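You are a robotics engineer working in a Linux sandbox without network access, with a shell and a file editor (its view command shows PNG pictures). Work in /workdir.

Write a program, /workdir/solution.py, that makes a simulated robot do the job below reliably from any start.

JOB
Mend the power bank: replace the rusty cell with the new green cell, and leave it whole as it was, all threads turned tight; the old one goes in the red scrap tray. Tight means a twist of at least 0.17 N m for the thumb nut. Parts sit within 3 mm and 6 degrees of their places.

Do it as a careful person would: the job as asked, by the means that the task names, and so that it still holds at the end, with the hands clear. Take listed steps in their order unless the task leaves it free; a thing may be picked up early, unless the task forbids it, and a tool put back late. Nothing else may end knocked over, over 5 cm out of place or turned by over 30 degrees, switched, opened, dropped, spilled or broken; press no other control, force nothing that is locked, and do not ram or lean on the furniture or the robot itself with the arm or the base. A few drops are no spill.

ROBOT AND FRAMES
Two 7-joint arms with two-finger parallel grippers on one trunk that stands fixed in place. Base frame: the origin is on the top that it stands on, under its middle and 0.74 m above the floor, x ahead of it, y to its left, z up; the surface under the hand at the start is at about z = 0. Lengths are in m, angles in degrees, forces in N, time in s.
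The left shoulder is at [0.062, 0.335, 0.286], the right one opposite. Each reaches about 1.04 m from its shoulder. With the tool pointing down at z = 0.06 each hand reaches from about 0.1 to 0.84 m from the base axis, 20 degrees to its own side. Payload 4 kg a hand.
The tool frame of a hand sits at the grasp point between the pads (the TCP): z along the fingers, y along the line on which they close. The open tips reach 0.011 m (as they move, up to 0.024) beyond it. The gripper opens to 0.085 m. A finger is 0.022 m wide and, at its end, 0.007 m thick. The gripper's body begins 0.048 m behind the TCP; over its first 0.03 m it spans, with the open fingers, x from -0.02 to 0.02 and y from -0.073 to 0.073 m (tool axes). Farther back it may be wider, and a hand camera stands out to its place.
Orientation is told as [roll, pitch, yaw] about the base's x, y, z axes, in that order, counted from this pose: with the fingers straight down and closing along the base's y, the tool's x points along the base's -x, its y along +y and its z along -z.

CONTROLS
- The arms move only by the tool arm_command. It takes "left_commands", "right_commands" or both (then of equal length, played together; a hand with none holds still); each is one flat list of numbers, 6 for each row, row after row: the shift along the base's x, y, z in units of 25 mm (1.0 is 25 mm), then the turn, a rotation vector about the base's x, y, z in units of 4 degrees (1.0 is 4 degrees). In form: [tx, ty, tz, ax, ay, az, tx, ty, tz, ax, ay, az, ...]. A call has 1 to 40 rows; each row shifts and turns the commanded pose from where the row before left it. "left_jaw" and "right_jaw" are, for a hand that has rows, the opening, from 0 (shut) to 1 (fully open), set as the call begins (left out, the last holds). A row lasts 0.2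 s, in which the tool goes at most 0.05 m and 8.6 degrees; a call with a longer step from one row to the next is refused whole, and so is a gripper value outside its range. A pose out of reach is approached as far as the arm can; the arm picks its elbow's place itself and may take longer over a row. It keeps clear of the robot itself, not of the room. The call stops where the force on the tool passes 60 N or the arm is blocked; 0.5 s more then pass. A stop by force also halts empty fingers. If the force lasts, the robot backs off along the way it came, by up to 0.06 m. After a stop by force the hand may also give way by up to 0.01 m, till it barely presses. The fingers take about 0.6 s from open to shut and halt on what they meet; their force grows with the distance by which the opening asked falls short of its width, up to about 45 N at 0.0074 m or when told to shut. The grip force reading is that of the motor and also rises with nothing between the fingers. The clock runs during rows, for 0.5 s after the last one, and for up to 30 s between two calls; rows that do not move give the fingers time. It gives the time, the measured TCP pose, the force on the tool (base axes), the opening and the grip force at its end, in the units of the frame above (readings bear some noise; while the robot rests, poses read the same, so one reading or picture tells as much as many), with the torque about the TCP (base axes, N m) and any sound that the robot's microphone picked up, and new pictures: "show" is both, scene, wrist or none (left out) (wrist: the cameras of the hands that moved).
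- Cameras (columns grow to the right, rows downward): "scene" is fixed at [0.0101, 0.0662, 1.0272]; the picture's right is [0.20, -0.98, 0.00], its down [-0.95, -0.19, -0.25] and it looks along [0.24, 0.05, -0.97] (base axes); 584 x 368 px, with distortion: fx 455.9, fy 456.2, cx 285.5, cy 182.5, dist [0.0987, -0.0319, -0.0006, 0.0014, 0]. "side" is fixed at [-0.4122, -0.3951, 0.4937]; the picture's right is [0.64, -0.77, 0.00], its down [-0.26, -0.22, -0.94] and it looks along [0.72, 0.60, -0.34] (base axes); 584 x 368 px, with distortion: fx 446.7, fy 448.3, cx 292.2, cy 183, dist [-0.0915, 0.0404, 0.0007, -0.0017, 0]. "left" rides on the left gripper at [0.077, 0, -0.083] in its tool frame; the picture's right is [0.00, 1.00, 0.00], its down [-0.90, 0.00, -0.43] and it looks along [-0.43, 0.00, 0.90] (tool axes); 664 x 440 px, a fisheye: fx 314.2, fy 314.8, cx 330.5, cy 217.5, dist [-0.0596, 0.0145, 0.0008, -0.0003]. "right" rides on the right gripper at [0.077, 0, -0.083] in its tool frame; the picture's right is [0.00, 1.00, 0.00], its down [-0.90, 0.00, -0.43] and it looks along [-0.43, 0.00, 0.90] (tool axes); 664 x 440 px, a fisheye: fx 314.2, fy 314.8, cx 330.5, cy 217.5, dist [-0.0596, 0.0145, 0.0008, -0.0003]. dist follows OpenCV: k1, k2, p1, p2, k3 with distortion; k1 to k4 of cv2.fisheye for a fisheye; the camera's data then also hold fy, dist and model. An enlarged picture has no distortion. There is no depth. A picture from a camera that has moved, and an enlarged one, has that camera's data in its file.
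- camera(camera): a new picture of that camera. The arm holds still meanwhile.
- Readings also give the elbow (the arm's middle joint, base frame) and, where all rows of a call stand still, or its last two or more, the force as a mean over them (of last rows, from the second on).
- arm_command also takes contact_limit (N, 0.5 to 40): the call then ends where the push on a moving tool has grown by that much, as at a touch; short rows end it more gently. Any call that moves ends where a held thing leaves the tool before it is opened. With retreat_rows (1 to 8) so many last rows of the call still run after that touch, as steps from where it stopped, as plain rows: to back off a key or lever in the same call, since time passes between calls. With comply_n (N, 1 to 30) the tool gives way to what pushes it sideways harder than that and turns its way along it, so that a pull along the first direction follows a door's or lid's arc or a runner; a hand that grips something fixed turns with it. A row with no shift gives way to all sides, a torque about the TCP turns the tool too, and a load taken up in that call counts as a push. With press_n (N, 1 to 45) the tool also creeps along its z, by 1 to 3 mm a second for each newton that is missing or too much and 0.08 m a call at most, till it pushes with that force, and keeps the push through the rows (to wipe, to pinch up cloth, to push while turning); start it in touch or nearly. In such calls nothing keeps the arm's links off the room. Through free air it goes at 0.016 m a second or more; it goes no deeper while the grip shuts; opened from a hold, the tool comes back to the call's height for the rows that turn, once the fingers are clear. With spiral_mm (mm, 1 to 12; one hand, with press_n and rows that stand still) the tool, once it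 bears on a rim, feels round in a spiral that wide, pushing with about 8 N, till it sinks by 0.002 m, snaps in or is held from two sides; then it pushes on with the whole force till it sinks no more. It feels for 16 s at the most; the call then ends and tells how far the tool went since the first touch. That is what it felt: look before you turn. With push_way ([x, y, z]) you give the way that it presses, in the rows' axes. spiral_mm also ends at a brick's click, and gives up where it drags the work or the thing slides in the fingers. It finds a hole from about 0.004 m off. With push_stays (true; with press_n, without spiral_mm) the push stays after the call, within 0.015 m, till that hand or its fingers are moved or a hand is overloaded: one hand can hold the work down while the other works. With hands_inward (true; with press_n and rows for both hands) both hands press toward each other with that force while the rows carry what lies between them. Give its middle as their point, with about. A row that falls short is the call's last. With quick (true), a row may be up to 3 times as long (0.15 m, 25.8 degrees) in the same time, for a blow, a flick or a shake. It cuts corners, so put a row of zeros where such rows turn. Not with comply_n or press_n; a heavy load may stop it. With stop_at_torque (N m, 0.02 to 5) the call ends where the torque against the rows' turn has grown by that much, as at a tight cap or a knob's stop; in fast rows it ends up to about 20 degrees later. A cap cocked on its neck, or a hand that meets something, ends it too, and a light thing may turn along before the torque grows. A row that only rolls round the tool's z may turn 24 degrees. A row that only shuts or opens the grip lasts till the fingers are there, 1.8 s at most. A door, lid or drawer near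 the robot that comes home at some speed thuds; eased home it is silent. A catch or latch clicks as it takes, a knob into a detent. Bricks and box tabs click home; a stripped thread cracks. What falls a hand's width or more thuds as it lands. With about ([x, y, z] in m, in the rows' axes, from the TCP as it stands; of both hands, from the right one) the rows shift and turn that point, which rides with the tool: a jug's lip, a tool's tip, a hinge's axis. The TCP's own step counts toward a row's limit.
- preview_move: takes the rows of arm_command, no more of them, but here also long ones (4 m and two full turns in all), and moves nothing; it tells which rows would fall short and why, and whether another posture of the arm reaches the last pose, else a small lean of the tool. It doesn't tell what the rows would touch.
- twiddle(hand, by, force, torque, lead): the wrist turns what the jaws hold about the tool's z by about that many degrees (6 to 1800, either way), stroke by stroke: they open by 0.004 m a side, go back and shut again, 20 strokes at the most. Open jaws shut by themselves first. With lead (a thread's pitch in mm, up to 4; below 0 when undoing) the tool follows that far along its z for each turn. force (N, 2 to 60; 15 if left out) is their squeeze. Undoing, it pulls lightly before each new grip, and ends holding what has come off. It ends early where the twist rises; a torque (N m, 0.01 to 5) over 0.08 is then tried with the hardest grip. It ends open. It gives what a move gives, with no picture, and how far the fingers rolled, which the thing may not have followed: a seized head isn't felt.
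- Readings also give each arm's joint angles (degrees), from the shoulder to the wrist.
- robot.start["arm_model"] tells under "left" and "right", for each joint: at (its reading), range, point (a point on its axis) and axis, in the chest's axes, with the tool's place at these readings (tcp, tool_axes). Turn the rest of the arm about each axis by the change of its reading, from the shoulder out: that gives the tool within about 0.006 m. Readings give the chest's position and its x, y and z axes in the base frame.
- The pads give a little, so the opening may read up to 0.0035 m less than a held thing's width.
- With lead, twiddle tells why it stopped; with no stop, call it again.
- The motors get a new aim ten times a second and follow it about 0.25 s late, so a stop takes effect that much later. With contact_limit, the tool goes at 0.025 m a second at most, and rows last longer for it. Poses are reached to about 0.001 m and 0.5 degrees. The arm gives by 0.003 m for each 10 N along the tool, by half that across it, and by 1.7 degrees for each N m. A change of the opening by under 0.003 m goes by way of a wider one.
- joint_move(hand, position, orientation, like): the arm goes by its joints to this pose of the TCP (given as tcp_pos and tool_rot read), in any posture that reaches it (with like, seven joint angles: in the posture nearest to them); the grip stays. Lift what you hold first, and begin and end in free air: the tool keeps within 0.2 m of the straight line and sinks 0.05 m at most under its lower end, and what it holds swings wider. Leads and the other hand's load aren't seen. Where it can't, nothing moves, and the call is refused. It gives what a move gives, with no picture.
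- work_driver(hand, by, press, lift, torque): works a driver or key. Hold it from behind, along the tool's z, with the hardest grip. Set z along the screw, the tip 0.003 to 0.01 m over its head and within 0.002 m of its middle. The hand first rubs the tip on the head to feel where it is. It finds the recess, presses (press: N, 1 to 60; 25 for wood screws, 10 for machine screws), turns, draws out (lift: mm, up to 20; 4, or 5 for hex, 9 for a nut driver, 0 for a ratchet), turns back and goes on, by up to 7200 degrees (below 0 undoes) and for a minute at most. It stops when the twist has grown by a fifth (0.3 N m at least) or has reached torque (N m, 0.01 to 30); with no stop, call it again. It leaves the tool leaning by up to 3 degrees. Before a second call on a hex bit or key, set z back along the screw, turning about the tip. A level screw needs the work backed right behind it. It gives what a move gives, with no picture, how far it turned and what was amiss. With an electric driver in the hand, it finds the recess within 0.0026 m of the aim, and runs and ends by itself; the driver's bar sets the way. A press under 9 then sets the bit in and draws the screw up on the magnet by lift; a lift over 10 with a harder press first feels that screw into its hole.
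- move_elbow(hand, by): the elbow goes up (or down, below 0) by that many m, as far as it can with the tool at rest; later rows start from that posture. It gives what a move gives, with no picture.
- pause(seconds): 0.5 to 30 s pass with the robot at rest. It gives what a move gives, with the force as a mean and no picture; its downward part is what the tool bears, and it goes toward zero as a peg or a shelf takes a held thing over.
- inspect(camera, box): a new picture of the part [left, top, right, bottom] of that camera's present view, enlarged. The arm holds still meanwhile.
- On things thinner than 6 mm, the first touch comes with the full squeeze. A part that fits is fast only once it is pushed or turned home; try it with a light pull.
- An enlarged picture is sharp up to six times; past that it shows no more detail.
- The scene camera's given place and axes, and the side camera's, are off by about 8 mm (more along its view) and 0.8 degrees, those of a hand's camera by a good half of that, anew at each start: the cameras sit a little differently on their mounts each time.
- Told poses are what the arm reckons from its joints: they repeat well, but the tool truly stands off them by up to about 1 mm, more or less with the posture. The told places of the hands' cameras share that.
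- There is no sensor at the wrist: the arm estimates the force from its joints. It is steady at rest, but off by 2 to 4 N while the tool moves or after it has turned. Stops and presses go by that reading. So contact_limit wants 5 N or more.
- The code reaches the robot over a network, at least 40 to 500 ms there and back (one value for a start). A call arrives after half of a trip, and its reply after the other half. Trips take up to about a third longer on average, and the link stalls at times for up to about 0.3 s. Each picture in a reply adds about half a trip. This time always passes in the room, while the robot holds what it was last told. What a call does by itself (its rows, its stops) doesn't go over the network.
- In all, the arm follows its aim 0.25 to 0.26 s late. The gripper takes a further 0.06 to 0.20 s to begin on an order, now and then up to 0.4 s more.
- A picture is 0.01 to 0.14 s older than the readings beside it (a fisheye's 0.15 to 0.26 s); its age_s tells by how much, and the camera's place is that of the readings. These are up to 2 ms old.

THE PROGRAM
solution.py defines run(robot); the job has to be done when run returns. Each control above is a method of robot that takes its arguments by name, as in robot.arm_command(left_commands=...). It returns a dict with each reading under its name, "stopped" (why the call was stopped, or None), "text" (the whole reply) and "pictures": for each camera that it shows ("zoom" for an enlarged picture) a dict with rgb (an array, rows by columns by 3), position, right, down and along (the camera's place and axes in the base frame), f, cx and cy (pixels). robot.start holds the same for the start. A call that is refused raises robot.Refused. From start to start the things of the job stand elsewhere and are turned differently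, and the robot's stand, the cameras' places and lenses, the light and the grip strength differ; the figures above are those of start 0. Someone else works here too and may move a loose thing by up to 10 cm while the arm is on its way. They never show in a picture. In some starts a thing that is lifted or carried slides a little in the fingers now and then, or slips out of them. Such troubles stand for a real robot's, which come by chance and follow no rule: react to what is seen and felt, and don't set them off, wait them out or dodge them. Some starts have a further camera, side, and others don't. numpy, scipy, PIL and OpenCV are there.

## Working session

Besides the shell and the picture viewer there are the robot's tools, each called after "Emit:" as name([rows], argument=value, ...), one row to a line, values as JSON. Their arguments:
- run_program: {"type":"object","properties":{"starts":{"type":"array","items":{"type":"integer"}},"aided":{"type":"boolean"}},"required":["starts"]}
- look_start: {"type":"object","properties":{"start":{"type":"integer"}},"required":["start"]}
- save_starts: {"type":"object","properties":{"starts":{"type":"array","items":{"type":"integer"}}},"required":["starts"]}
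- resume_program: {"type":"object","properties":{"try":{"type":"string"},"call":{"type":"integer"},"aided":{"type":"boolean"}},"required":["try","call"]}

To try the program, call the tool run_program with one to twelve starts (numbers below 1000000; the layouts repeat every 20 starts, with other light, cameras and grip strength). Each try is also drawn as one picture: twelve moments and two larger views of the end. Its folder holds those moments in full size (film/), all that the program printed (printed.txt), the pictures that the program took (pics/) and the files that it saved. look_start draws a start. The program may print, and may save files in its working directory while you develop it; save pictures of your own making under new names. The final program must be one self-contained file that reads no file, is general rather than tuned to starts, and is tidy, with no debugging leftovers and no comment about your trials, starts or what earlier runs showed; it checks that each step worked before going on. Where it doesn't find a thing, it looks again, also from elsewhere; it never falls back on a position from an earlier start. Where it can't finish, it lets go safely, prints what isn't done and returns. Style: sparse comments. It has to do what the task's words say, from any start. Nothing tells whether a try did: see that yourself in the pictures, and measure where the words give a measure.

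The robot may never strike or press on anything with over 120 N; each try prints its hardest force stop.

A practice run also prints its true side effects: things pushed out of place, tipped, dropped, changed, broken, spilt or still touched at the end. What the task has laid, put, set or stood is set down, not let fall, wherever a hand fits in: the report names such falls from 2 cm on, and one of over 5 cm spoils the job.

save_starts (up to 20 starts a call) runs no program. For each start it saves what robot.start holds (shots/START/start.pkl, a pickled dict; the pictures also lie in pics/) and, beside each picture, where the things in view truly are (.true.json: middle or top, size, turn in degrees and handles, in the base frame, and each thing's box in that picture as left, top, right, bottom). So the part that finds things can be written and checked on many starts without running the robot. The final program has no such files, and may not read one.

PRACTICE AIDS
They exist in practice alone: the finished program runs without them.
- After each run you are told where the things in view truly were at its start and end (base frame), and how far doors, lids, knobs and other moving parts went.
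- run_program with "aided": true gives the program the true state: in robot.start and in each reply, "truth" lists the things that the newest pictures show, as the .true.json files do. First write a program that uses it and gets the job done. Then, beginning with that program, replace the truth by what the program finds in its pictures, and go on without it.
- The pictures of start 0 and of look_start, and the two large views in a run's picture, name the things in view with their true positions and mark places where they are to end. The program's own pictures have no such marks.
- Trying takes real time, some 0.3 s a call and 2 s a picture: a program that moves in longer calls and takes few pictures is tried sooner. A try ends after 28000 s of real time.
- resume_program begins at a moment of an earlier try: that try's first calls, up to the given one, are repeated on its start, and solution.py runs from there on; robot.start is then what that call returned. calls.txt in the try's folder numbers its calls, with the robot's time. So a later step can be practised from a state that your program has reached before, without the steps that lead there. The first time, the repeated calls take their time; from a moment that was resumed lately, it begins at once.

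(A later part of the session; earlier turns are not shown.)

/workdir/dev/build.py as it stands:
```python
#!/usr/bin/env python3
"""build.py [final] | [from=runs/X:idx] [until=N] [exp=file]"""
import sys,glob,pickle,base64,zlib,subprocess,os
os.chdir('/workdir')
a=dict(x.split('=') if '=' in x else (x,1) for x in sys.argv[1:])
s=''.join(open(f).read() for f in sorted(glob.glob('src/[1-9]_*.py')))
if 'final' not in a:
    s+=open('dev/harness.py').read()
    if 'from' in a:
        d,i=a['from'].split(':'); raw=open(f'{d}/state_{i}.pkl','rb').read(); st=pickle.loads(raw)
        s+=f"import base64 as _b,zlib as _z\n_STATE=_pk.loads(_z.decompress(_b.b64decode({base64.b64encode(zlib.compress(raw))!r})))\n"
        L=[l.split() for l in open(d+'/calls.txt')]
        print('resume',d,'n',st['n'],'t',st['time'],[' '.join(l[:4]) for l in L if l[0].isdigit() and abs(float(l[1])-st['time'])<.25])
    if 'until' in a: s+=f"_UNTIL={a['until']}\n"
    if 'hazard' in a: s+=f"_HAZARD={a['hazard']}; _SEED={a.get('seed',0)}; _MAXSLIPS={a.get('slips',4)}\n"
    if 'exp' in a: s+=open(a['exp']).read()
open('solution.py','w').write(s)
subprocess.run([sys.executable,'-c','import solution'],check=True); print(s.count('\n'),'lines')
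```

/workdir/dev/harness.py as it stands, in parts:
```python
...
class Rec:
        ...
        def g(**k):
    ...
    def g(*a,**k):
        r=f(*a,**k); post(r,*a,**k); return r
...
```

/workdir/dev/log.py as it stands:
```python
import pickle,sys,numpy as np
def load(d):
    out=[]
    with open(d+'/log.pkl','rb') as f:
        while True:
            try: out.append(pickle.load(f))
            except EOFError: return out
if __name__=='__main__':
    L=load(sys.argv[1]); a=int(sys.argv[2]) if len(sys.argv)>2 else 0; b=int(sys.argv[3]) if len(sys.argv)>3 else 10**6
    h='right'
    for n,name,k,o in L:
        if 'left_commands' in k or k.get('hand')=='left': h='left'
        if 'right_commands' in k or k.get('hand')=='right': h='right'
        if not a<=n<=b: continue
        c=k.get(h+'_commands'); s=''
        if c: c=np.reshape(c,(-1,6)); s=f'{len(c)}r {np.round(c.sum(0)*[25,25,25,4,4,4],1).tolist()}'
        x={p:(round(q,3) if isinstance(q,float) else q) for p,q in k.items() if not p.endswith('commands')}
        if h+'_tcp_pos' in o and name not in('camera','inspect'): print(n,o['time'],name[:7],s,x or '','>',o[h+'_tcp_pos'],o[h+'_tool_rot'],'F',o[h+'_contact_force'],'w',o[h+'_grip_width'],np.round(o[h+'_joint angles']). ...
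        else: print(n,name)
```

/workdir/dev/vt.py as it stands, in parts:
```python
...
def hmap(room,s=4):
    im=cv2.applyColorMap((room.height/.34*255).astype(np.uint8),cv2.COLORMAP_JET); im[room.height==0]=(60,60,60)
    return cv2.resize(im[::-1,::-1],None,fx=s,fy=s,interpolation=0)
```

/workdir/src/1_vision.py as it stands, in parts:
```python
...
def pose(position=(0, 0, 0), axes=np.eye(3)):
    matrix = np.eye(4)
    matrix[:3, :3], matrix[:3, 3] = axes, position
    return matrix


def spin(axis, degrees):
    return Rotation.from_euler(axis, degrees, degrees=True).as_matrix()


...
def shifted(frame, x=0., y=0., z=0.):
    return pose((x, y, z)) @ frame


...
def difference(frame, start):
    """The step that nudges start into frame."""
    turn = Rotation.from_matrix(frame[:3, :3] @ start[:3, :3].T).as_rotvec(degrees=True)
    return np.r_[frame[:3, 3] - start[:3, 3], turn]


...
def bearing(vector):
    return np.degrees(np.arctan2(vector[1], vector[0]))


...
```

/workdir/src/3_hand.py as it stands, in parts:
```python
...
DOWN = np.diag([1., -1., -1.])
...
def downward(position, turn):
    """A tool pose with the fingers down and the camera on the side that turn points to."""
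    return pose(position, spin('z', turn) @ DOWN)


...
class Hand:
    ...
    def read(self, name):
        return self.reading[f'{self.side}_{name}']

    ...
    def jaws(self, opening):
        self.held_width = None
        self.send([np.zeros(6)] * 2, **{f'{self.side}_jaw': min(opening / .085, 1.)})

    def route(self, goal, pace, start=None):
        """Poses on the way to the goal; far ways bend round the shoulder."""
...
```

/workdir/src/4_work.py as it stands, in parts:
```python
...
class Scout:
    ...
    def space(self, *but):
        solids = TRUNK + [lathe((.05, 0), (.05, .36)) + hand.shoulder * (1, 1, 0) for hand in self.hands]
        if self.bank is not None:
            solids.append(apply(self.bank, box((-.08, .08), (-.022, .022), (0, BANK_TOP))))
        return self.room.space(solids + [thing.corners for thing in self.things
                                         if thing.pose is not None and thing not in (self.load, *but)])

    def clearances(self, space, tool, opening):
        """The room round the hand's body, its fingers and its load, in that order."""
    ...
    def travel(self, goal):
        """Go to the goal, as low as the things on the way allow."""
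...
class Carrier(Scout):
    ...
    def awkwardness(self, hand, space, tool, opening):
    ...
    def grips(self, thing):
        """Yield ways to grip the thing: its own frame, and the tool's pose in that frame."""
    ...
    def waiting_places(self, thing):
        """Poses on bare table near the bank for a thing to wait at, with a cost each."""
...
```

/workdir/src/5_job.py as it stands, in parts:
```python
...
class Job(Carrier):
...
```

Emit:
run_program(starts=[0,4,5,9,14,6,7,8,11,13,16,19], aided=true)

```text
start 0: the program ran to its end; ended at 571 s after 285 calls; force stops 0; side effects: none; picture: runs/022_start0/film.png
truly, at the start (base frame, m): green cell middle [0.159, 0.293, 0.033], turned -106.0 degrees; yellow hood middle [0.228, 0.06, 0.075], turned -90.0 degrees; thumb nut middle [0.228, 0.128, 0.105], turned -90.0 degrees; thumb nut middle [0.228, -0.008, 0.105], turned -90.0 degrees; scrap top [0.368, 0.116, 0.004], turned -95.0 degrees; leaflet middle [0.583, -0.055, 0.133], turned -99.0 degrees; magnifying glass middle [0.618, 0.48, 0.009], turned -65.0 degrees; red scrap tray middle [0.368, 0.116, 0.012], turned -95.0 degrees; power bank middle [0.212, 0.06, 0.056], turned -90.0 degrees; white key middle [0.309, 0.608, 0.007], turned -73.0 degrees; orange key middle [0.248, 0.607, 0.007], turned -85.0 degrees; white key middle [0.189, 0.609, 0.007], turned -77.0 degrees
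truly, at the end (base frame, m): green cell middle [0.228, 0.106, 0.049], turned -90.0 degrees; green cell middle [0.228, 0.083, 0.049], turned -90.0 degrees; green cell middle [0.159, 0.293, 0.033], turned -106.0 degrees; green cell middle [0.228, 0.038, 0.049], turned -90.0 degrees; green cell middle [0.228, 0.015, 0.049], turned -90.0 degrees; blue contact board middle [0.1, 0.169, 0.006], turned -120.0 degrees; yellow hood middle [0.36, -0.171, 0.023], turned -120.0 degrees; thumb nut middle [0.321, -0.009, 0.007], turned 159.0 degrees; thumb nut middle [0.301, -0.09, 0.007], turned 164.0 degrees; rusty cell middle [0.367, 0.117, 0.037], turned -95.0 degrees; scrap top [0.368, 0.116, 0.004], turned -95.0 degrees; power bank middle [0.212, 0.06, 0.056], turned -90.0 degrees; red scrap tray middle [0.368, 0.116, 0.012], turned -95.0 degrees; white key middle [0.189, 0.609, 0.007], turned -77.0 degrees; orange key middle [0.248, 0.607, 0.007], turned -85.0 degrees; white key middle [0.309, 0.608, 0.007], turned -73.0 degrees
Trying to put in the new cell: the right arm fell short
Trying to put in the new cell: the right arm fell short
Trying to put in the new cell: the right arm fell short
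Trying to put in the new cell: the right arm fell short
Trying to put in the new cell: the right arm fell short
Trying to put in the new cell: the right arm fell short
Not done: put in the new cell, put back the contact board, put back the hood, tighten the first nut, tighten the second nut
Trying to let go: the right arm fell short
Trying to let go: the right arm fell short
Trying to let go: the right arm fell short
Trying to let go: the right arm fell short
Trying to let go: the right arm fell short
Trying to let go: the right arm fell short
Trying to get the hands clear: the right arm fell short
Trying to get the hands clear: the right arm fell short
Trying to get the hands clear: the right arm fell short
Trying to get the hands clear: the right arm fell short
Trying to get the hands clear: the right arm fell short
Trying to get the hands clear: the right arm fell short

start 4: the program ran to its end; ended at 932 s after 465 calls; force stops 0; side effects: none; picture: runs/022_start4/film.png
truly, at the start (base frame, m): green cell middle [0.393, -0.01, 0.033], turned -79.0 degrees; yellow hood middle [0.228, -0.09, 0.075], turned -90.0 degrees; thumb nut middle [0.228, -0.022, 0.105], turned -90.0 degrees; thumb nut middle [0.228, -0.158, 0.105], turned -90.0 degrees; scrap top [0.318, -0.34, 0.004], turned -90.0 degrees; leaflet middle [0.58, -0.101, 0.133], turned -92.0 degrees; ring binder middle [0.588, -0.64, 0.159], turned -90.0 degrees; red scrap tray middle [0.318, -0.34, 0.012], turned -90.0 degrees; power bank middle [0.212, -0.09, 0.056], turned -90.0 degrees
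truly, at the end (base frame, m): green cell middle [0.227, -0.09, 0.049], turned -48.0 degrees; blue contact board middle [0.227, -0.09, 0.087], turned -90.0 degrees; yellow hood middle [0.228, -0.09, 0.075], turned -90.0 degrees; thumb nut middle [0.227, -0.022, 0.105], turned 90.0 degrees; thumb nut middle [0.228, -0.158, 0.105], turned 114.0 degrees; rusty cell middle [0.334, -0.342, 0.037], turned -150.0 degrees; scrap top [0.318, -0.34, 0.004], turned -90.0 degrees; power bank middle [0.212, -0.09, 0.056], turned -90.0 degrees; red scrap tray middle [0.318, -0.34, 0.012], turned -90.0 degrees; leaflet middle [0.58, -0.101, 0.133], turned -92.0 degrees

start 5: the program ran to its end; ended at 1065 s after 537 calls; force stops 0; side effects: none; picture: runs/022_start5/film.png
truly, at the start (base frame, m): green cell middle [0.247, 0.187, 0.033], turned 111.0 degrees; yellow hood middle [0.228, 0.06, 0.075], turned -90.0 degrees; thumb nut middle [0.228, 0.128, 0.105], turned -90.0 degrees; thumb nut middle [0.228, -0.008, 0.105], turned -90.0 degrees; scrap top [0.318, -0.19, 0.004], turned -90.0 degrees; leaflet middle [0.511, 0.132, 0.133], turned -92.0 degrees; red scrap tray middle [0.318, -0.19, 0.012], turned -90.0 degrees; ring binder middle [0.588, -0.49, 0.159], turned -90.0 degrees; magnifying glass middle [0.618, 0.48, 0.009], turned -65.0 degrees; power bank middle [0.212, 0.06, 0.056], turned -90.0 degrees
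truly, at the end (base frame, m): green cell middle [0.228, 0.059, 0.049], turned 126.0 degrees; blue contact board middle [0.228, 0.06, 0.087], turned -90.0 degrees; yellow hood middle [0.228, 0.06, 0.075], turned -90.0 degrees; thumb nut middle [0.228, 0.128, 0.105], turned -48.0 degrees; thumb nut middle [0.229, -0.008, 0.105], turned -2.0 degrees; rusty cell middle [0.32, -0.192, 0.037], turned -120.0 degrees; scrap top [0.318, -0.19, 0.004], turned -90.0 degrees; power bank middle [0.212, 0.06, 0.056], turned -90.0 degrees; red scrap tray middle [0.318, -0.19, 0.012], turned -90.0 degrees; leaflet middle [0.511, 0.132, 0.133], turned -92.0 degrees
Trying to take off the second nut: the load slipped out of the fingers
Trying to tighten the first nut: the load slipped out of the fingers
Trying to tighten the first nut: the load slipped out of the fingers

start 9: the program ran to its end; ended at 1074 s after 475 calls; force stops 0; side effects: none; picture: runs/022_start9/film.png
truly, at the start (base frame, m): green cell middle [0.3, 0.011, 0.033], turned 159.0 degrees; yellow hood middle [0.228, -0.09, 0.075], turned -90.0 degrees; thumb nut middle [0.228, -0.022, 0.105], turned -90.0 degrees; thumb nut middle [0.228, -0.158, 0.105], turned -90.0 degrees; scrap top [0.223, -0.255, 0.004], turned -175.0 degrees; ring binder middle [0.588, -0.64, 0.159], turned -90.0 degrees; leaflet middle [0.523, -0.123, 0.133], turned -73.0 degrees; power bank middle [0.212, -0.09, 0.056], turned -90.0 degrees
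truly, at the end (base frame, m): green cell middle [0.227, -0.09, 0.049], turned -157.0 degrees; blue contact board middle [0.228, -0.09, 0.087], turned -90.0 degrees; yellow hood middle [0.228, -0.091, 0.075], turned -90.0 degrees; thumb nut middle [0.227, -0.022, 0.105], turned 9.0 degrees; thumb nut middle [0.228, -0.158, 0.105], turned 146.0 degrees; rusty cell middle [0.253, -0.269, 0.037], turned -145.0 degrees; scrap top [0.223, -0.255, 0.004], turned -175.0 degrees; power bank middle [0.212, -0.09, 0.056], turned -90.0 degrees; red scrap tray middle [0.223, -0.255, 0.012], turned -175.0 degrees; leaflet middle [0.523, -0.123, 0.133], turned -73.0 degrees

start 14: the program ran to its end; ended at 2742 s after 1574 calls; force stops 0; side effects: none; picture: runs/022_start14/film.png
truly, at the start (base frame, m): green cell middle [0.172, 0.2, 0.033], turned -50.0 degrees; yellow hood middle [0.178, -0.09, 0.075], turned -90.0 degrees; thumb nut middle [0.178, -0.022, 0.105], turned -90.0 degrees; thumb nut middle [0.178, -0.158, 0.105], turned -90.0 degrees; scrap top [0.268, -0.34, 0.004], turned -90.0 degrees; ring binder middle [0.538, -0.64, 0.159], turned -90.0 degrees; leaflet middle [0.487, -0.213, 0.133], turned -103.0 degrees; red scrap tray middle [0.268, -0.34, 0.012], turned -90.0 degrees
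truly, at the end (base frame, m): green cell middle [0.179, -0.09, 0.049], turned -36.0 degrees; blue contact board middle [0.179, -0.09, 0.087], turned -90.0 degrees; yellow hood middle [0.178, -0.089, 0.075], turned -90.0 degrees; thumb nut middle [0.178, -0.022, 0.105], turned 114.0 degrees; thumb nut middle [0.28, -0.091, 0.007], turned -103.0 degrees; rusty cell middle [0.255, -0.309, 0.037], turned -91.0 degrees; scrap top [0.268, -0.34, 0.004], turned -90.0 degrees; power bank middle [0.162, -0.09, 0.056], turned -90.0 degrees; leaflet middle [0.487, -0.213, 0.133], turned -103.0 degrees; red scrap tray middle [0.268, -0.34, 0.012], turned -90.0 degrees
Trying to put back the contact board: the fingers missed the contact board
Trying to put back the contact board: the contact board does not go into its place
Trying to tighten the second nut: the second thumb nut does not stay put
Trying to tighten the second nut: the second thumb nut does not stay put
Trying to tighten the second nut: the second thumb nut does not stay put
Trying to tighten the second nut: the second thumb nut does not stay put
Trying to tighten the second nut: the second thumb nut does not stay put
Trying to tighten the second nut: the second thumb nut does not stay put
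Not done: tighten the second nut

start 6: the program ran to its end; ended at 996 s after 456 calls; force stops 0; side effects: none; picture: runs/022_start6/film.png
truly, at the start (base frame, m): green cell middle [0.371, 0.011, 0.033], turned -139.0 degrees; yellow hood middle [0.228, 0.06, 0.075], turned -90.0 degrees; thumb nut middle [0.228, 0.128, 0.105], turned -90.0 degrees; thumb nut middle [0.228, -0.008, 0.105], turned -90.0 degrees; scrap top [0.318, -0.19, 0.004], turned -90.0 degrees; leaflet middle [0.537, -0.036, 0.133], turned -87.0 degrees; red scrap tray middle [0.318, -0.19, 0.012], turned -90.0 degrees; ring binder middle [0.588, -0.49, 0.159], turned -90.0 degrees; power bank middle [0.212, 0.06, 0.056], turned -90.0 degrees
truly, at the end (base frame, m): green cell middle [0.228, 0.06, 0.049], turned 161.0 degrees; blue contact board middle [0.228, 0.06, 0.087], turned -89.0 degrees; yellow hood middle [0.228, 0.06, 0.075], turned -90.0 degrees; thumb nut middle [0.227, 0.128, 0.105], turned -41.0 degrees; thumb nut middle [0.228, -0.008, 0.105], turned 122.0 degrees; rusty cell middle [0.319, -0.19, 0.037], turned -120.0 degrees; scrap top [0.318, -0.19, 0.004], turned -90.0 degrees; power bank middle [0.212, 0.06, 0.056], turned -90.0 degrees; red scrap tray middle [0.318, -0.19, 0.012], turned -90.0 degrees; leaflet middle [0.537, -0.036, 0.133], turned -87.0 degrees

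start 7: the program ran to its end; ended at 1026 s after 511 calls; force stops 0; side effects: none; picture: runs/022_start7/film.png
truly, at the start (base frame, m): green cell middle [0.285, -0.165, 0.033], turned 62.0 degrees; yellow hood middle [0.228, -0.04, 0.075], turned -90.0 degrees; thumb nut middle [0.228, 0.028, 0.105], turned -90.0 degrees; thumb nut middle [0.228, -0.108, 0.105], turned -90.0 degrees; scrap top [0.318, -0.29, 0.004], turned -90.0 degrees; ring binder middle [0.588, -0.59, 0.159], turned -90.0 degrees; leaflet middle [0.52, -0.117, 0.133], turned -96.0 degrees; red scrap tray middle [0.318, -0.29, 0.012], turned -90.0 degrees; magnifying glass middle [0.618, 0.38, 0.009], turned -65.0 degrees; power bank middle [0.212, -0.04, 0.056], turned -90.0 degrees
truly, at the end (base frame, m): green cell middle [0.227, -0.04, 0.049], turned 167.0 degrees; blue contact board middle [0.228, -0.04, 0.087], turned -90.0 degrees; yellow hood middle [0.228, -0.041, 0.075], turned -90.0 degrees; thumb nut middle [0.227, 0.028, 0.105], turned 64.0 degrees; thumb nut middle [0.228, -0.108, 0.105], turned 112.0 degrees; rusty cell middle [0.334, -0.292, 0.037], turned -90.0 degrees; scrap top [0.318, -0.29, 0.004], turned -90.0 degrees; power bank middle [0.211, -0.04, 0.056], turned -90.0 degrees; red scrap tray middle [0.318, -0.29, 0.012], turned -90.0 degrees; leaflet middle [0.52, -0.117, 0.133], turned -96.0 degrees
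Trying to tighten the first nut: the load slipped out of the fingers

start 8: the program ran to its end; ended at 1067 s after 544 calls; force stops 0; side effects: none; picture: runs/022_start8/film.png
truly, at the start (base frame, m): green cell middle [0.391, 0.202, 0.033], turned 143.0 degrees; yellow hood middle [0.228, -0.04, 0.075], turned -90.0 degrees; thumb nut middle [0.228, 0.028, 0.105], turned -90.0 degrees; thumb nut middle [0.228, -0.108, 0.105], turned -90.0 degrees; scrap top [0.318, -0.29, 0.004], turned -90.0 degrees; leaflet middle [0.516, -0.057, 0.133], turned -94.0 degrees; red scrap tray middle [0.318, -0.29, 0.012], turned -90.0 degrees; ring binder middle [0.588, -0.59, 0.159], turned -90.0 degrees; power bank middle [0.212, -0.04, 0.056], turned -90.0 degrees; magnifying glass middle [0.618, 0.38, 0.009], turned -65.0 degrees
truly, at the end (base frame, m): green cell middle [0.228, -0.04, 0.049], turned 73.0 degrees; blue contact board middle [0.227, -0.041, 0.087], turned -90.0 degrees; yellow hood middle [0.228, -0.041, 0.075], turned -90.0 degrees; thumb nut middle [0.227, 0.028, 0.105], turned -42.0 degrees; thumb nut middle [0.228, -0.108, 0.105], turned -27.0 degrees; rusty cell middle [0.334, -0.29, 0.037], turned -150.0 degrees; scrap top [0.318, -0.29, 0.004], turned -90.0 degrees; power bank middle [0.212, -0.04, 0.056], turned -90.0 degrees; red scrap tray middle [0.318, -0.29, 0.012], turned -90.0 degrees; leaflet middle [0.516, -0.057, 0.133], turned -94.0 degrees
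Trying to put in the new cell: the load slipped out of the fingers

start 11: the program ran to its end; ended at 987 s after 487 calls; force stops 0; side effects: none; picture: runs/022_start11/film.png
truly, at the start (base frame, m): green cell middle [0.197, 0.141, 0.033], turned 24.0 degrees; yellow hood middle [0.228, -0.04, 0.075], turned -90.0 degrees; thumb nut middle [0.228, 0.028, 0.105], turned -90.0 degrees; thumb nut middle [0.228, -0.108, 0.105], turned -90.0 degrees; scrap top [0.318, -0.29, 0.004], turned -90.0 degrees; leaflet middle [0.534, -0.154, 0.133], turned -76.0 degrees; ring binder middle [0.588, -0.59, 0.159], turned -90.0 degrees; red scrap tray middle [0.318, -0.29, 0.012], turned -90.0 degrees; magnifying glass middle [0.618, 0.38, 0.009], turned -65.0 degrees; power bank middle [0.212, -0.04, 0.056], turned -90.0 degrees
truly, at the end (base frame, m): green cell middle [0.228, -0.041, 0.049], turned 40.0 degrees; blue contact board middle [0.228, -0.04, 0.087], turned -90.0 degrees; yellow hood middle [0.228, -0.04, 0.075], turned -90.0 degrees; thumb nut middle [0.228, 0.028, 0.105], turned -88.0 degrees; thumb nut middle [0.228, -0.108, 0.105], turned 155.0 degrees; rusty cell middle [0.335, -0.292, 0.037], turned -150.0 degrees; scrap top [0.318, -0.29, 0.004], turned -90.0 degrees; power bank middle [0.212, -0.04, 0.056], turned -90.0 degrees; red scrap tray middle [0.318, -0.29, 0.012], turned -90.0 degrees; leaflet middle [0.534, -0.154, 0.133], turned -76.0 degrees
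Trying to take off the second nut: the load slipped out of the fingers

start 13: the program ran to its end; ended at 958 s after 473 calls; force stops 0; side effects: none; picture: runs/022_start13/film.png
truly, at the start (base frame, m): green cell middle [0.345, 0.134, 0.033], turned 20.0 degrees; yellow hood middle [0.228, 0.06, 0.075], turned -90.0 degrees; thumb nut middle [0.228, 0.128, 0.105], turned -90.0 degrees; thumb nut middle [0.228, -0.008, 0.105], turned -90.0 degrees; scrap top [0.318, -0.19, 0.004], turned -90.0 degrees; leaflet middle [0.54, 0.001, 0.133], turned -95.0 degrees; red scrap tray middle [0.318, -0.19, 0.012], turned -90.0 degrees; power bank middle [0.212, 0.06, 0.056], turned -90.0 degrees; ring binder middle [0.588, -0.49, 0.159], turned -90.0 degrees; magnifying glass middle [0.618, 0.48, 0.009], turned -65.0 degrees
truly, at the end (base frame, m): green cell middle [0.228, 0.06, 0.049], turned 50.0 degrees; blue contact board middle [0.228, 0.06, 0.087], turned -89.0 degrees; yellow hood middle [0.228, 0.06, 0.075], turned -90.0 degrees; thumb nut middle [0.228, 0.128, 0.105], turned -40.0 degrees; thumb nut middle [0.228, -0.008, 0.105], turned 123.0 degrees; rusty cell middle [0.318, -0.192, 0.037], turned -106.0 degrees; scrap top [0.318, -0.19, 0.004], turned -90.0 degrees; power bank middle [0.212, 0.06, 0.056], turned -90.0 degrees; red scrap tray middle [0.318, -0.19, 0.012], turned -90.0 degrees; leaflet middle [0.54, 0.001, 0.133], turned -95.0 degrees

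start 16: the program ran to its end; ended at 1012 s after 468 calls; force stops 0; side effects: none; picture: runs/022_start16/film.png
truly, at the start (base frame, m): green cell middle [0.242, 0.277, 0.033], turned -106.0 degrees; yellow hood middle [0.228, 0.06, 0.075], turned -90.0 degrees; thumb nut middle [0.228, 0.128, 0.105], turned -90.0 degrees; thumb nut middle [0.228, -0.008, 0.105], turned -90.0 degrees; scrap top [0.318, -0.19, 0.004], turned -90.0 degrees; leaflet middle [0.533, -0.019, 0.133], turned -83.0 degrees; red scrap tray middle [0.318, -0.19, 0.012], turned -90.0 degrees; magnifying glass middle [0.618, 0.48, 0.009], turned -65.0 degrees; power bank middle [0.212, 0.06, 0.056], turned -90.0 degrees; ring binder middle [0.588, -0.49, 0.159], turned -90.0 degrees
truly, at the end (base frame, m): green cell middle [0.227, 0.059, 0.049], turned -90.0 degrees; blue contact board middle [0.228, 0.059, 0.087], turned -89.0 degrees; yellow hood middle [0.228, 0.06, 0.075], turned -90.0 degrees; thumb nut middle [0.227, 0.128, 0.105], turned -55.0 degrees; thumb nut middle [0.228, -0.008, 0.105], turned 141.0 degrees; rusty cell middle [0.317, -0.19, 0.037], turned -120.0 degrees; scrap top [0.318, -0.19, 0.004], turned -90.0 degrees; power bank middle [0.212, 0.06, 0.056], turned -90.0 degrees; red scrap tray middle [0.318, -0.19, 0.012], turned -90.0 degrees; leaflet middle [0.533, -0.019, 0.133], turned -83.0 degrees

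start 19: the program ran to its end; ended at 599 s after 251 calls; force stops 0; side effects: none; picture: runs/022_start19/film.png
truly, at the start (base frame, m): green cell middle [0.341, 0.162, 0.033], turned 123.0 degrees; yellow hood middle [0.228, 0.06, 0.075], turned -90.0 degrees; thumb nut middle [0.228, 0.128, 0.105], turned -90.0 degrees; thumb nut middle [0.228, -0.008, 0.105], turned -90.0 degrees; scrap top [0.318, -0.19, 0.004], turned -90.0 degrees; leaflet middle [0.558, 0.033, 0.133], turned -90.0 degrees; red scrap tray middle [0.318, -0.19, 0.012], turned -90.0 degrees; power bank middle [0.212, 0.06, 0.056], turned -90.0 degrees; magnifying glass middle [0.618, 0.48, 0.009], turned -65.0 degrees; ring binder middle [0.588, -0.49, 0.159], turned -90.0 degrees
truly, at the end (base frame, m): green cell middle [0.229, 0.104, 0.049], turned -90.0 degrees; green cell middle [0.229, 0.082, 0.049], turned -90.0 degrees; green cell middle [0.341, 0.162, 0.033], turned 123.0 degrees; green cell middle [0.228, 0.014, 0.049], turned -90.0 degrees; blue contact board middle [0.229, 0.059, 0.087], turned -90.0 degrees; yellow hood middle [0.1, 0.171, 0.023], turned -120.0 degrees; thumb nut middle [0.341, 0.05, 0.007], turned -170.0 degrees; thumb nut middle [0.321, -0.029, 0.007], turned 164.0 degrees; rusty cell middle [0.229, 0.059, 0.049], turned -90.0 degrees; scrap top [0.318, -0.19, 0.004], turned -90.0 degrees; power bank middle [0.212, 0.059, 0.056], turned -90.0 degrees; leaflet middle [0.558, 0.033, 0.133], turned -90.0 degrees; red scrap tray middle [0.318, -0.19, 0.012], turned -90.0 degrees
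Trying to lift off the contact board: the pictures of the hood do not agree
Trying to lift off the contact board: the pictures of the hood do not agree
Trying to lift off the contact board: the pictures of the hood do not agree
Trying to lift off the contact board: the pictures of the hood do not agree
Trying to lift off the contact board: the pictures of the hood do not agree
Trying to lift off the contact board: the pictures of the hood do not agree
Not done: lift off the contact board, find the rusty cell, put the rusty cell in the tray, put in the new cell, put back the conta
```

```bash
cd /workdir; grep -n -B6 -m1 "fell short" runs/022_start0/out.txt | cut -c1-200; n=$(grep -m1 -A1 "fell short" runs/022_start0/out.txt | tail -1 | sed 's/\[\([0-9]*\) .*/\1/'); python3 dev/log.py runs/022_start0 $((n-7)) $((n+5)) | cut -c1-220; echo; grep -n -B5 -A3 -m1 "do not agree" runs/022_start19/out.txt | cut -c1-200; echo; grep -n -A22 "== 11" runs/022_start14/out.txt | head -24 | cut -c1-200; grep -h "nut sits" runs/022*/out.txt | cut -c1-100
```

```text
54-[222 504s]    locate rusty cell True [367.  117.5  37.1] 85.4 tilt 0.0 [1.   0.95] err [0.  0.5 0.1] yaw 0.0 Ttilt 0
55-[222 504s] == 7 put in the new cell
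56-[222 504s]    grip new cell right turn -29 lean 0
57-[227 511s]    cells [-0.2  0.   0.7]q1.0 [-0.2 -0.   0.6]q1.0 [ 0. -0.  0.]q0.0 [ 0. -0.  1.]q1.0 [ 0.  -0.1  0.7]q1.0 bank [227.7  61.4] 90.6
58-[227 511s]    grip new cell right turn -29 lean 0
59-[233 520s]    locate new cell True [158.7 293.7  32.6] -29.4 tilt 0.0 [0.89 0.89] err [-0.3  0.7 -0.4] yaw 0.0 Ttilt 0
60:Trying to put in the new cell: the right arm fell short
228 512.9 arm_com 2r [0.0, 0.0, 0.0, 0.0, 0.0, 0.0] {'right_jaw': 0.424} > [0.2276, 0.062, 0.1617] [0.0, 0.0, -89.3] F [-0.6, 0.6, 0.3] w 0.0356 [89, 27, 31, 104, -17, 54, 40] 
229 517.6 arm_com 18r [-43.7, 280.4, -37.7, 0.0, 0.0, -120.1]  > [0.1835, 0.3428, 0.1236] [0.4, -0.2, 150.6] F [-1.2, -0.3, -2.1] w 0.0356 [92, 67, 52, 37, -47, 89, -94] 
230 camera
231 519.2 arm_com 4r [-26.6, -48.3, 0.4, 0.3, -0.4, 0.0]  > [0.1685, 0.3137, 0.1242] [-0.3, -0.1, 150.5] F [-0.3, 0.1, -1.3] w 0.0356 [98, 62, 52, 51, -45, 82, -89] 
232 520.1 arm_com 3r [-11.6, -19.2, -0.2, -0.3, 0.1, 0.1]  > [0.1678, 0.3139, 0.124] [-0.2, 0.0, 150.6] F [-0.5, -0.1, -1.7] w 0.0356 [98, 62, 52, 51, -45, 82, -89] 
233 camera
234 521.5 arm_com 3r [-9.1, -20.2, -13.9, -0.2, 0.1, 0.0]  > [0.1678, 0.3139, 0.1241] [-0.2, 0.0, 150.6] F [-0.1, -0.1, -1.8] w 0.0356 [98, 62, 52, 51, -45, 82, -89] 
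235 522.4 arm_com 3r [-9.1, -20.2, -14.0, -0.2, 0.1, 0.0]  > [0.1678, 0.3139, 0.1241] [-0.2, 0.0, 150.6] F [0.0, -0.2, -1.7] w 0.0356 [98, 62, 52, 51, -45, 82, -89] 
236 523.9 arm_com 2r [0.0, 0.0, 0.0, 0.0, 0.0, 0.0] {'right_jaw': 0.607} > [0.1678, 0.3139, 0.1241] [-0.2, 0.0, 150.6] F [-0.1, -0.1, -2.0] w 0.0517 [98, 62, 52, 51, -45, 82, -89] 
237 524.7 arm_com 4r [0.0, 0.0, 27.9, 0.0, 0.0, 0.0]  > [0.1682, 0.3137, 0.1329] [-0.2, 0.0, 150.6] F [-0.9, 0.9, -2.1] w 0.0517 [98, 62, 52, 50, -45, 84, -89] 
238 525.6 arm_com 4r [-0.4, 0.2, 19.1, 0.0, 0.0, 0.0]  > [0.1681, 0.3138, 0.1326] [-0.2, 0.0, 150.6] F [-0.8, 1.2, -2.2] w 0.0517 [98, 62, 52, 50, -45, 84, -89] 
239 526.9 arm_com 2r [0.0, 0.0, 0.0, 0.0, 0.0, 0.0] {'right_jaw': 0.796} > [0.1681, 0.3138, 0.1326] [-0.2, 0.0, 150.6] F [-1.0, 1.1, -2.0] w 0.0675 [98, 62, 52, 50, -45, 84, -89] 
240 527.8 arm_com 4r [0.0, 0.0, 19.4, 0.0, 0.0, 0.0]  > [0.1681, 0.3138, 0.1326] [-0.2, 0.0, 150.6] F [-1.1, 1.4, -1.8] w 0.0675 [98, 62, 52, 50, -45, 84, -89] 

28-[162 409s]      touch False [-0.3 -0.3 -0.4] z 169.5 F [-0.1, 0.8, 0.4]
29-[165 414s]    hold hood [-0.4  0.7 22.6] d [-0.1  0.7 -0.   0.1 -0.   0.1] [0.97] w 0.044 err [-0.5 -0.6 -0.1] yaw -0.0 Ttilt 0
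30-[167 419s]      touch True [0.  0.9 8.1] z 46.0 F [-1.4, 1.2, 1.3]
31-[167 419s]    let go hood [100.  170.   23.2] 60 gap 0.1
32-[169 423s] == 4 lift off the contact board
33:Trying to lift off the contact board: the pictures of the hood do not agree
34-[186 461s] !! TROUBLE; recover
35-[187 464s] == 4 lift off the contact board
36-Trying to lift off the contact board: the pictures of the hood do not agree

179:[542 1113s] == 11 tighten the second nut
180-[542 1113s]    grip second thumb nut right turn 60 lean 15
181-[549 1122s]    locate second thumb nut True [280.1  -7.7   6.6] 59.9 tilt 0.0 [0.86 0.76] err [ 1.1  1.3 -0.4] yaw 0.0 Ttilt 0
182-[551 1126s]      align 2 [-0.1  0.3 -0.  -0.2  0.1 -0.2]
183-[552 1129s]      touch False [ 0.3  0.5 -0.3] z 27.5 F [0.0, 0.3, -1.5]
184-[554 1133s]      touch False [ 0.  -0.9 -0.5] z 57.2 F [0.3, -1.4, 1.8]
185-[559 1138s]    hold second thumb nut [-0.9 -0.1 21.2] d [-0.7 -0.1 -0.8 -0.   0.5  0. ] [1.] w 0.0244 err [1.  0.2 0.9] yaw 0.0 Ttilt 0
186-[561 1144s]      touch True [-0.2  0.5  9.1] z 27.8 F [1.4, 1.2, -0.5]
187-[561 1144s]    let go second thumb nut [280.  -90.    6.5] 60 gap 1.1
188-[563 1147s]    grip second thumb nut right turn 45 lean 15
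189-[570 1156s]    locate second thumb nut True [280.1 -88.9   6.9] 44.9 tilt 0.0 [0.84 0.8 ] err [ 1.1  1.1 -0.1] yaw 0.0 Ttilt 0
190-[573 1162s]      align 3 [ 0.1 -0.1  0.5  0.1  0.1 -0. ]
191-[574 1164s]      touch False [-0.1  0.4  0.1] z 28.2 F [1.9, -1.3, -2.0]
192-[576 1168s]      touch False [ 0.3 -0.4 -0.9] z 56.8 F [-1.7, 2.4, 0.1]
193-[581 1173s]    hold second thumb nut [-0.2 -0.2 21.4] d [-0.7 -0.2 -0.5  0.   0.5  0. ] [1.] w 0.0248 err [0.5 1.1 0.3] yaw 0.0 Ttilt 0
194-[583 1179s]      touch True [-0.1 -0.3  9. ] z 28.0 F [0.6, 1.0, 3.4]
195-[583 1179s]    let go second thumb nut [280.  -90.    6.5] 60 gap 1.0
196-[585 1182s]    grip second thumb nut right turn 45 lean 15
197-[592 1191s]    locate second thumb nut True [280.2 -90.    6.7] 44.9 tilt 0.0 [0.84 0.83] err [ 0.2  1.  -0.3] yaw 0.0 Ttilt 0
198-[595 1196s]      align 3 [ 0.2 -0.   0.2 -0.1 -0.1  0. ]
199-[596 1198s]      touch False [ 0.2  0.5 -0.4] z 27.5 F [0.0, 1.9, 0.5]
200-[598 1203s]      touch False [-0.5 -0.7  0.1] z 57.6 F [-2.8, -0.6, -0.6]
201-[603 1208s]    hold second thumb nut [-0.4 -0.4 20.7] d [-0.3 -0.4 -1.1  0.   1.4  0. ] [1.] w 0.0248 err [0.4 0.9 1.2] yaw 0.0 Ttilt 1
--
[417 832s]    nut sits [229.2  27.1 107.1] [1. 1.]
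[486 985s]    nut sits [ 228.3 -109.1  106.1] [0.89 1.  ]
[400 790s]    nut sits [228.5 128.1 106.2] [1. 1.]
[472 956s]    nut sits [228.4  -8.  105.9] [0.98 0.96]
[542 1113s]    nut sits [178.3 -20.4 105.8] [1. 1.]
[394 836s]    nut sits [228.6 127.7 106.5] [1. 1.]
[467 1009s]    nut sits [228.   -8.2 106.4] [0.98 1.  ]
[394 765s]    nut sits [228.3 -22.7 106.3] [0.98 1.  ]
[464 930s]    nut sits [ 228.4 -158.7  106.2] [0.89 0.96]
[462 898s]    nut sits [228.4 127.3 105.7] [1. 1.]
[536 1063s]    nut sits [228.9  -8.6 105.7] [0.96 0.92]
[384 823s]    nut sits [228.7 127.4 105.8] [1. 1.]
[455 994s]    nut sits [228.5  -8.8 105.8] [0.91 1.  ]
[436 866s]    nut sits [228.3  27.  106.3] [1. 1.]
[510 1024s]    nut sits [ 227.6 -108.9  106.2] [0.92 1.  ]
[470 906s]    nut sits [229.4  27.3 106. ] [1. 1.]
[543 1066s]    nut sits [ 229.1 -108.5  106.4] [0.98 0.98]
[403 889s]    nut sits [228.7 -21.6 105.9] [1. 1.]
[474 1072s]    nut sits [ 228.2 -157.7  105.9] [0.88 0.94]
```

```bash
cd /workdir && cat > dev/off.py <<'E'
import sys,pickle,glob,numpy as np,cv2
sys.path.insert(0,'/workdir/dev')
from log import load
exec(open('/workdir/dev/vt.py').read())
for _f in sorted(glob.glob('/workdir/src/[45]_*.py')): exec(open(_f).read())
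class Fake: pass
def job_at(d,i):
    st=pickle.load(open(f'{d}/state_{i}.pkl','rb')); L=load(d)
    rd=[o for n,name,k,o in L if n<=st['n'] and 'right_tcp_pos' in o][-1]
    r=Fake(); r.start={**st['start'],**rd}; job=Job(r)
    for t,dd in zip(job.things,st['things']): t.__dict__.update(dd)
    job.room.height=st['height']; job.bank=st['bank']; job.slot=st['slot']; job.hand=job.hands[st['hand']]
    for h,dd in zip(job.hands,st['hands']): h.eye.__dict__.update(dd['eye']); h.parked=dd['parked']
    job.use=lambda hand: setattr(job,'hand',hand)
    return job
E
cat > /tmp/t.py <<'E'
exec(open('dev/off.py').read())
job=job_at('runs/022_start19',4); th=job.board
goals=job.waiting_places(th); sp=job.space(th); cl=job.space(th,job.tray)
for hand in job.hands:
    for frame,grip in job.grips(th):
        a=job.awkwardness(hand,sp,frame@grip,.03)
        b=sorted((round(e+job.awkwardness(hand,cl,g@grip,.03),1),np.round(g[:2,3],2).tolist(),round(bearing(g[:,0]))) for e,g in goals)
        print(hand.side,round(a,1),b[:3],np.round(job.clearances(sp,frame@grip,.03)*1e3))
print([(round(e,1),np.round(g[:2,3],2).tolist()) for e,g in goals[::8]])
im=hmap(job.room,6); cv2.imwrite('/tmp/a.png',im)
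E
python3 /tmp/t.py
cat > dev/exp/pv.py <<'E'
def _EXPERIMENT(job,steps):
    def go():
        hand=job.hand
        job.travel(downward((.26,.22,.25),60)); hand.jaws(.036)
        base=job.hands[1].shoulder*(1,1,0); shown=0
        for z in .067,.13,.25:
          for ang in -60,-25,10:
            for rel,lean in (0,0),(90,0),(0,15):
                row=[]
                for r in .09,.1,.11,.12,.13,.14,.15:
                    u=spin('z',ang)@(1,0,0)
                    goal=pose(base+u*r+(0,0,z),spin('z',ang)@spin('y',lean)@spin('z',rel)@DOWN)
                    far=shifted(goal,*u*.08)
                    P=hand.route(far,.05)+[goal]
                    rows=np.array([difference(b,a) for a,b in zip(P,P[1:])])/[.025,.025,.025,4,4,4]
                    o=job.hands[0].robot.preview_move(right_commands=rows.ravel().tolist())
                    ok='every row is in reach' in o['text']
                    if not ok and shown<2: shown+=1; print(o)
                    row.append(int(ok))
                print(z,ang,rel,lean,row)
    return [('exp',go)]
E
python3 dev/build.py from=runs/022_start0:7 exp=dev/exp/pv.py
```

```text
right 51.8 [(np.float64(inf), [0.08, -0.15], -150), (np.float64(inf), [0.08, -0.15], -120), (np.float64(inf), [0.08, -0.15], 0)] [ 39.  40.  49.  94. 138. 140.  62. 129. 129. -11.  -9.  10. -11.  -7.  11.]
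right 69.8 [(np.float64(inf), [0.08, -0.15], -150), (np.float64(inf), [0.08, -0.15], -120), (np.float64(inf), [0.08, -0.15], 0)] [ 40.  39.  49.  94. 138. 140.  62. 128. 129. -11.  -7.  11. -11.  -9.  10.]
left 65.0 [(np.float64(2.0), [0.16, -0.13], -60), (np.float64(2.1), [0.16, -0.15], -60), (np.float64(2.3), [0.1, -0.13], -120)] [ 39.  40.  49.  94. 138. 140.  62. 129. 129. -11.  -9.  10. -11.  -7.  11.]
left 51.8 [(np.float64(2.0), [0.16, -0.13], 120), (np.float64(2.1), [0.16, -0.15], 120), (np.float64(2.3), [0.1, -0.13], 60)] [ 40.  39.  49.  94. 138. 140.  62. 128. 129. -11.  -7.  11. -11.  -9.  10.]
[(np.float64(2.0), [0.14, -0.13]), (np.float64(2.1), [0.08, -0.11]), (np.float64(2.2), [0.14, -0.15]), (np.float64(2.3), [0.14, -0.15]), (np.float64(2.4), [0.12, -0.11]), (np.float64(2.4), [0.2, -0.19]), (np.float64(2.5), [0.14, -0.13]), (np.float64(2.5), [0.18, -0.19]), (np.float64(2.5), [0.14, -0.17]), (np.float64(2.5), [0.08, -0.15])]
resume runs/022_start0 n 222 t 504.4 ['221 504.4 s arm_command', '222 504.6 s camera']
1584 lines
```

View /tmp/a.png

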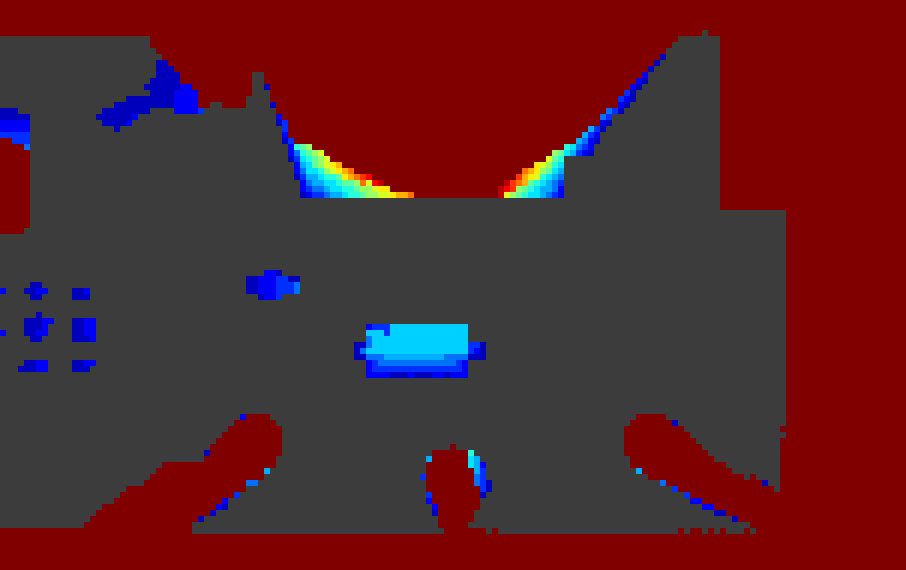

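Emit:
resume_program(try="runs/022_start0", call=222)

```text
start 0: the program ran to its end; ended at 543 s after 191 calls; force stops 0; side effects: none; picture: runs/023_start0/film.png
truly, at the start (base frame, m): green cell middle [0.159, 0.293, 0.033], turned -106.0 degrees; yellow hood middle [0.228, 0.06, 0.075], turned -90.0 degrees; thumb nut middle [0.228, 0.128, 0.105], turned -90.0 degrees; thumb nut middle [0.228, -0.008, 0.105], turned -90.0 degrees; scrap top [0.368, 0.116, 0.004], turned -95.0 degrees; leaflet middle [0.583, -0.055, 0.133], turned -99.0 degrees; magnifying glass middle [0.618, 0.48, 0.009], turned -65.0 degrees; red scrap tray middle [0.368, 0.116, 0.012], turned -95.0 degrees; power bank middle [0.212, 0.06, 0.056], turned -90.0 degrees; white key middle [0.309, 0.608, 0.007], turned -73.0 degrees; orange key middle [0.248, 0.607, 0.007], turned -85.0 degrees; white key middle [0.189, 0.609, 0.007], turned -77.0 degrees
truly, at the end (base frame, m): green cell middle [0.228, 0.106, 0.049], turned -90.0 degrees; green cell middle [0.228, 0.083, 0.049], turned -90.0 degrees; green cell middle [0.159, 0.293, 0.033], turned -106.0 degrees; green cell middle [0.228, 0.038, 0.049], turned -90.0 degrees; blue contact board middle [0.1, 0.169, 0.006], turned -120.0 degrees; yellow hood middle [0.36, -0.171, 0.023], turned -120.0 degrees; thumb nut middle [0.321, -0.009, 0.007], turned 159.0 degrees; thumb nut middle [0.301, -0.09, 0.007], turned 164.0 degrees; rusty cell middle [0.367, 0.117, 0.037], turned -95.0 degrees; scrap top [0.368, 0.116, 0.004], turned -95.0 degrees; power bank middle [0.212, 0.06, 0.056], turned -90.0 degrees; red scrap tray middle [0.368, 0.116, 0.012], turned -95.0 degrees
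```

```bash
cd /workdir && cut -c1-600 runs/023_start0/out.txt; grep -n "camera\|look" runs/022_start0/calls.txt | tail -3; python3 - <<'E'
import sys; sys.path.insert(0,'dev')
from log import load
L=load('runs/022_start0')
for n,name,k,o in L:
    if n in (231,237): print(o['text'][-420:],'\n', o['left_joint angles'],o['left_elbow'],o['right_elbow'])
E
```

```text
{'stopped': None, 'text': "right hand would fall short: row 17 (row 17: the arm would meet the robot's body; short by 0.028 m and 0.0 degrees; no clear posture reaches the last pose from here; it does with the tool turned by [13.0, 7.0, 0.0] degrees about the base axes)", 'right hand would fall short': "row 17 (row 17: the arm would meet the robot's body; short by 0.028 m and 0.0 degrees; no clear posture reaches the last pose from here; it does with the tool turned by [13.0, 7.0, 0.0] degrees about the base axes)", 'pictures': {}}
{'stopped': None, 'text': "right hand would fall short: row 17 (row 17: the arm would meet the robot's body; short by 0.02 m and 0.0 degrees; no clear posture reaches the last pose from here; it does with the tool turned by [4.0, 14.0, 0.0] degrees about the base axes)", 'right hand would fall short': "row 17 (row 17: the arm would meet the robot's body; short by 0.02 m and 0.0 degrees; no clear posture reaches the last pose from here; it does with the tool turned by [4.0, 14.0, 0.0] degrees about the base axes)", 'pictures': {}}
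0.067 -60 0 0 [0, 0, 1, 1, 1, 1, 1]
0.067 -60 90 0 [0, 0, 0, 0, 1, 1, 1]
0.067 -60 0 15 [1, 1, 1, 1, 1, 1, 1]
0.067 -25 0 0 [0, 0, 1, 1, 1, 1, 1]
0.067 -25 90 0 [0, 0, 0, 0, 1, 1, 1]
0.067 -25 0 15 [1, 1, 1, 1, 1, 1, 1]
0.067 10 0 0 [0, 0, 1, 1, 1, 0, 0]
0.067 10 90 0 [0, 0, 0, 0, 1, 0, 0]
0.067 10 0 15 [0, 0, 0, 0, 0, 0, 0]
0.13 -60 0 0 [0, 0, 0, 1, 1, 1, 1]
0.13 -60 90 0 [0, 0, 0, 0, 1, 1, 1]
0.13 -60 0 15 [1, 1, 1, 1, 1, 1, 1]
0.13 -25 0 0 [0, 0, 1, 1, 1, 1, 1]
0.13 -25 90 0 [0, 0, 0, 0, 1, 1, 1]
0.13 -25 0 15 [1, 1, 1, 1, 1, 1, 1]
0.13 10 0 0 [0, 0, 1, 0, 0, 0, 0]
0.13 10 90 0 [0, 0, 0, 0, 0, 0, 0]
0.13 10 0 15 [0, 0, 0, 0, 0, 0, 0]
0.25 -60 0 0 [0, 0, 1, 1, 1, 1, 1]
0.25 -60 90 0 [0, 0, 0, 0, 1, 1, 1]
0.25 -60 0 15 [1, 1, 1, 1, 1, 1, 1]
0.25 -25 0 0 [0, 1, 1, 1, 1, 1, 1]
0.25 -25 90 0 [0, 0, 0, 0, 1, 1, 1]
0.25 -25 0 15 [1, 1, 1, 1, 1, 1, 1]
0.25 10 0 0 [0, 0, 0, 0, 0, 0, 0]
0.25 10 90 0 [0, 0, 0, 0, 0, 0, 0]
0.25 10 0 15 [0, 0, 0, 0, 0, 0, 0]
[413 508s] end; real 74
227:227 511.1 s camera
230:230 517.8 s camera
233:233 520.3 s camera
ger_force: 0.0
right_joint angles: [98.2, 62.1, 52.4, 51.4, -45.0, 82.4, -89.0]
right_elbow: [0.0149, 0.0409, 0.4781]
right hand out of reach, approached as far as the arm can: row 2 (row 2: the arm would meet the other arm; short by 0.023 m and 0.0 degrees)
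right joints allow a turn about the tool's z of: [30.0, 0.0]
chest position: [0.0, 0.0001, 0.286]
chest axes: [[1.0, 0.0, 0.0], [0.0, 1.0, 0.0], [0.0, 0.0, 1.0]] 
 [-7.5, -32.0, 42.6, 94.3, 22.3, 109.0, -46.9] [-0.1579, 0.3089, 0.6451] [0.0149, 0.0409, 0.4781]
finger_force: 0.0
right_joint angles: [97.9, 61.6, 52.5, 50.4, -44.6, 83.5, -89.4]
right_elbow: [0.0161, 0.04, 0.481]
right hand out of reach, approached as far as the arm can: row 1 (row 1: the arm would meet the other arm; short by 0.005 m and 0.0 degrees)
right joints allow a turn about the tool's z of: [30.0, 0.0]
chest position: [0.0, 0.0001, 0.286]
chest axes: [[1.0, 0.0, 0.0], [0.0, 1.0, 0.0], [0.0, 0.0, 1.0]] 
 [-7.5, -32.0, 42.6, 94.3, 22.3, 109.0, -46.9] [-0.1579, 0.3089, 0.6451] [0.0161, 0.04, 0.481]
```

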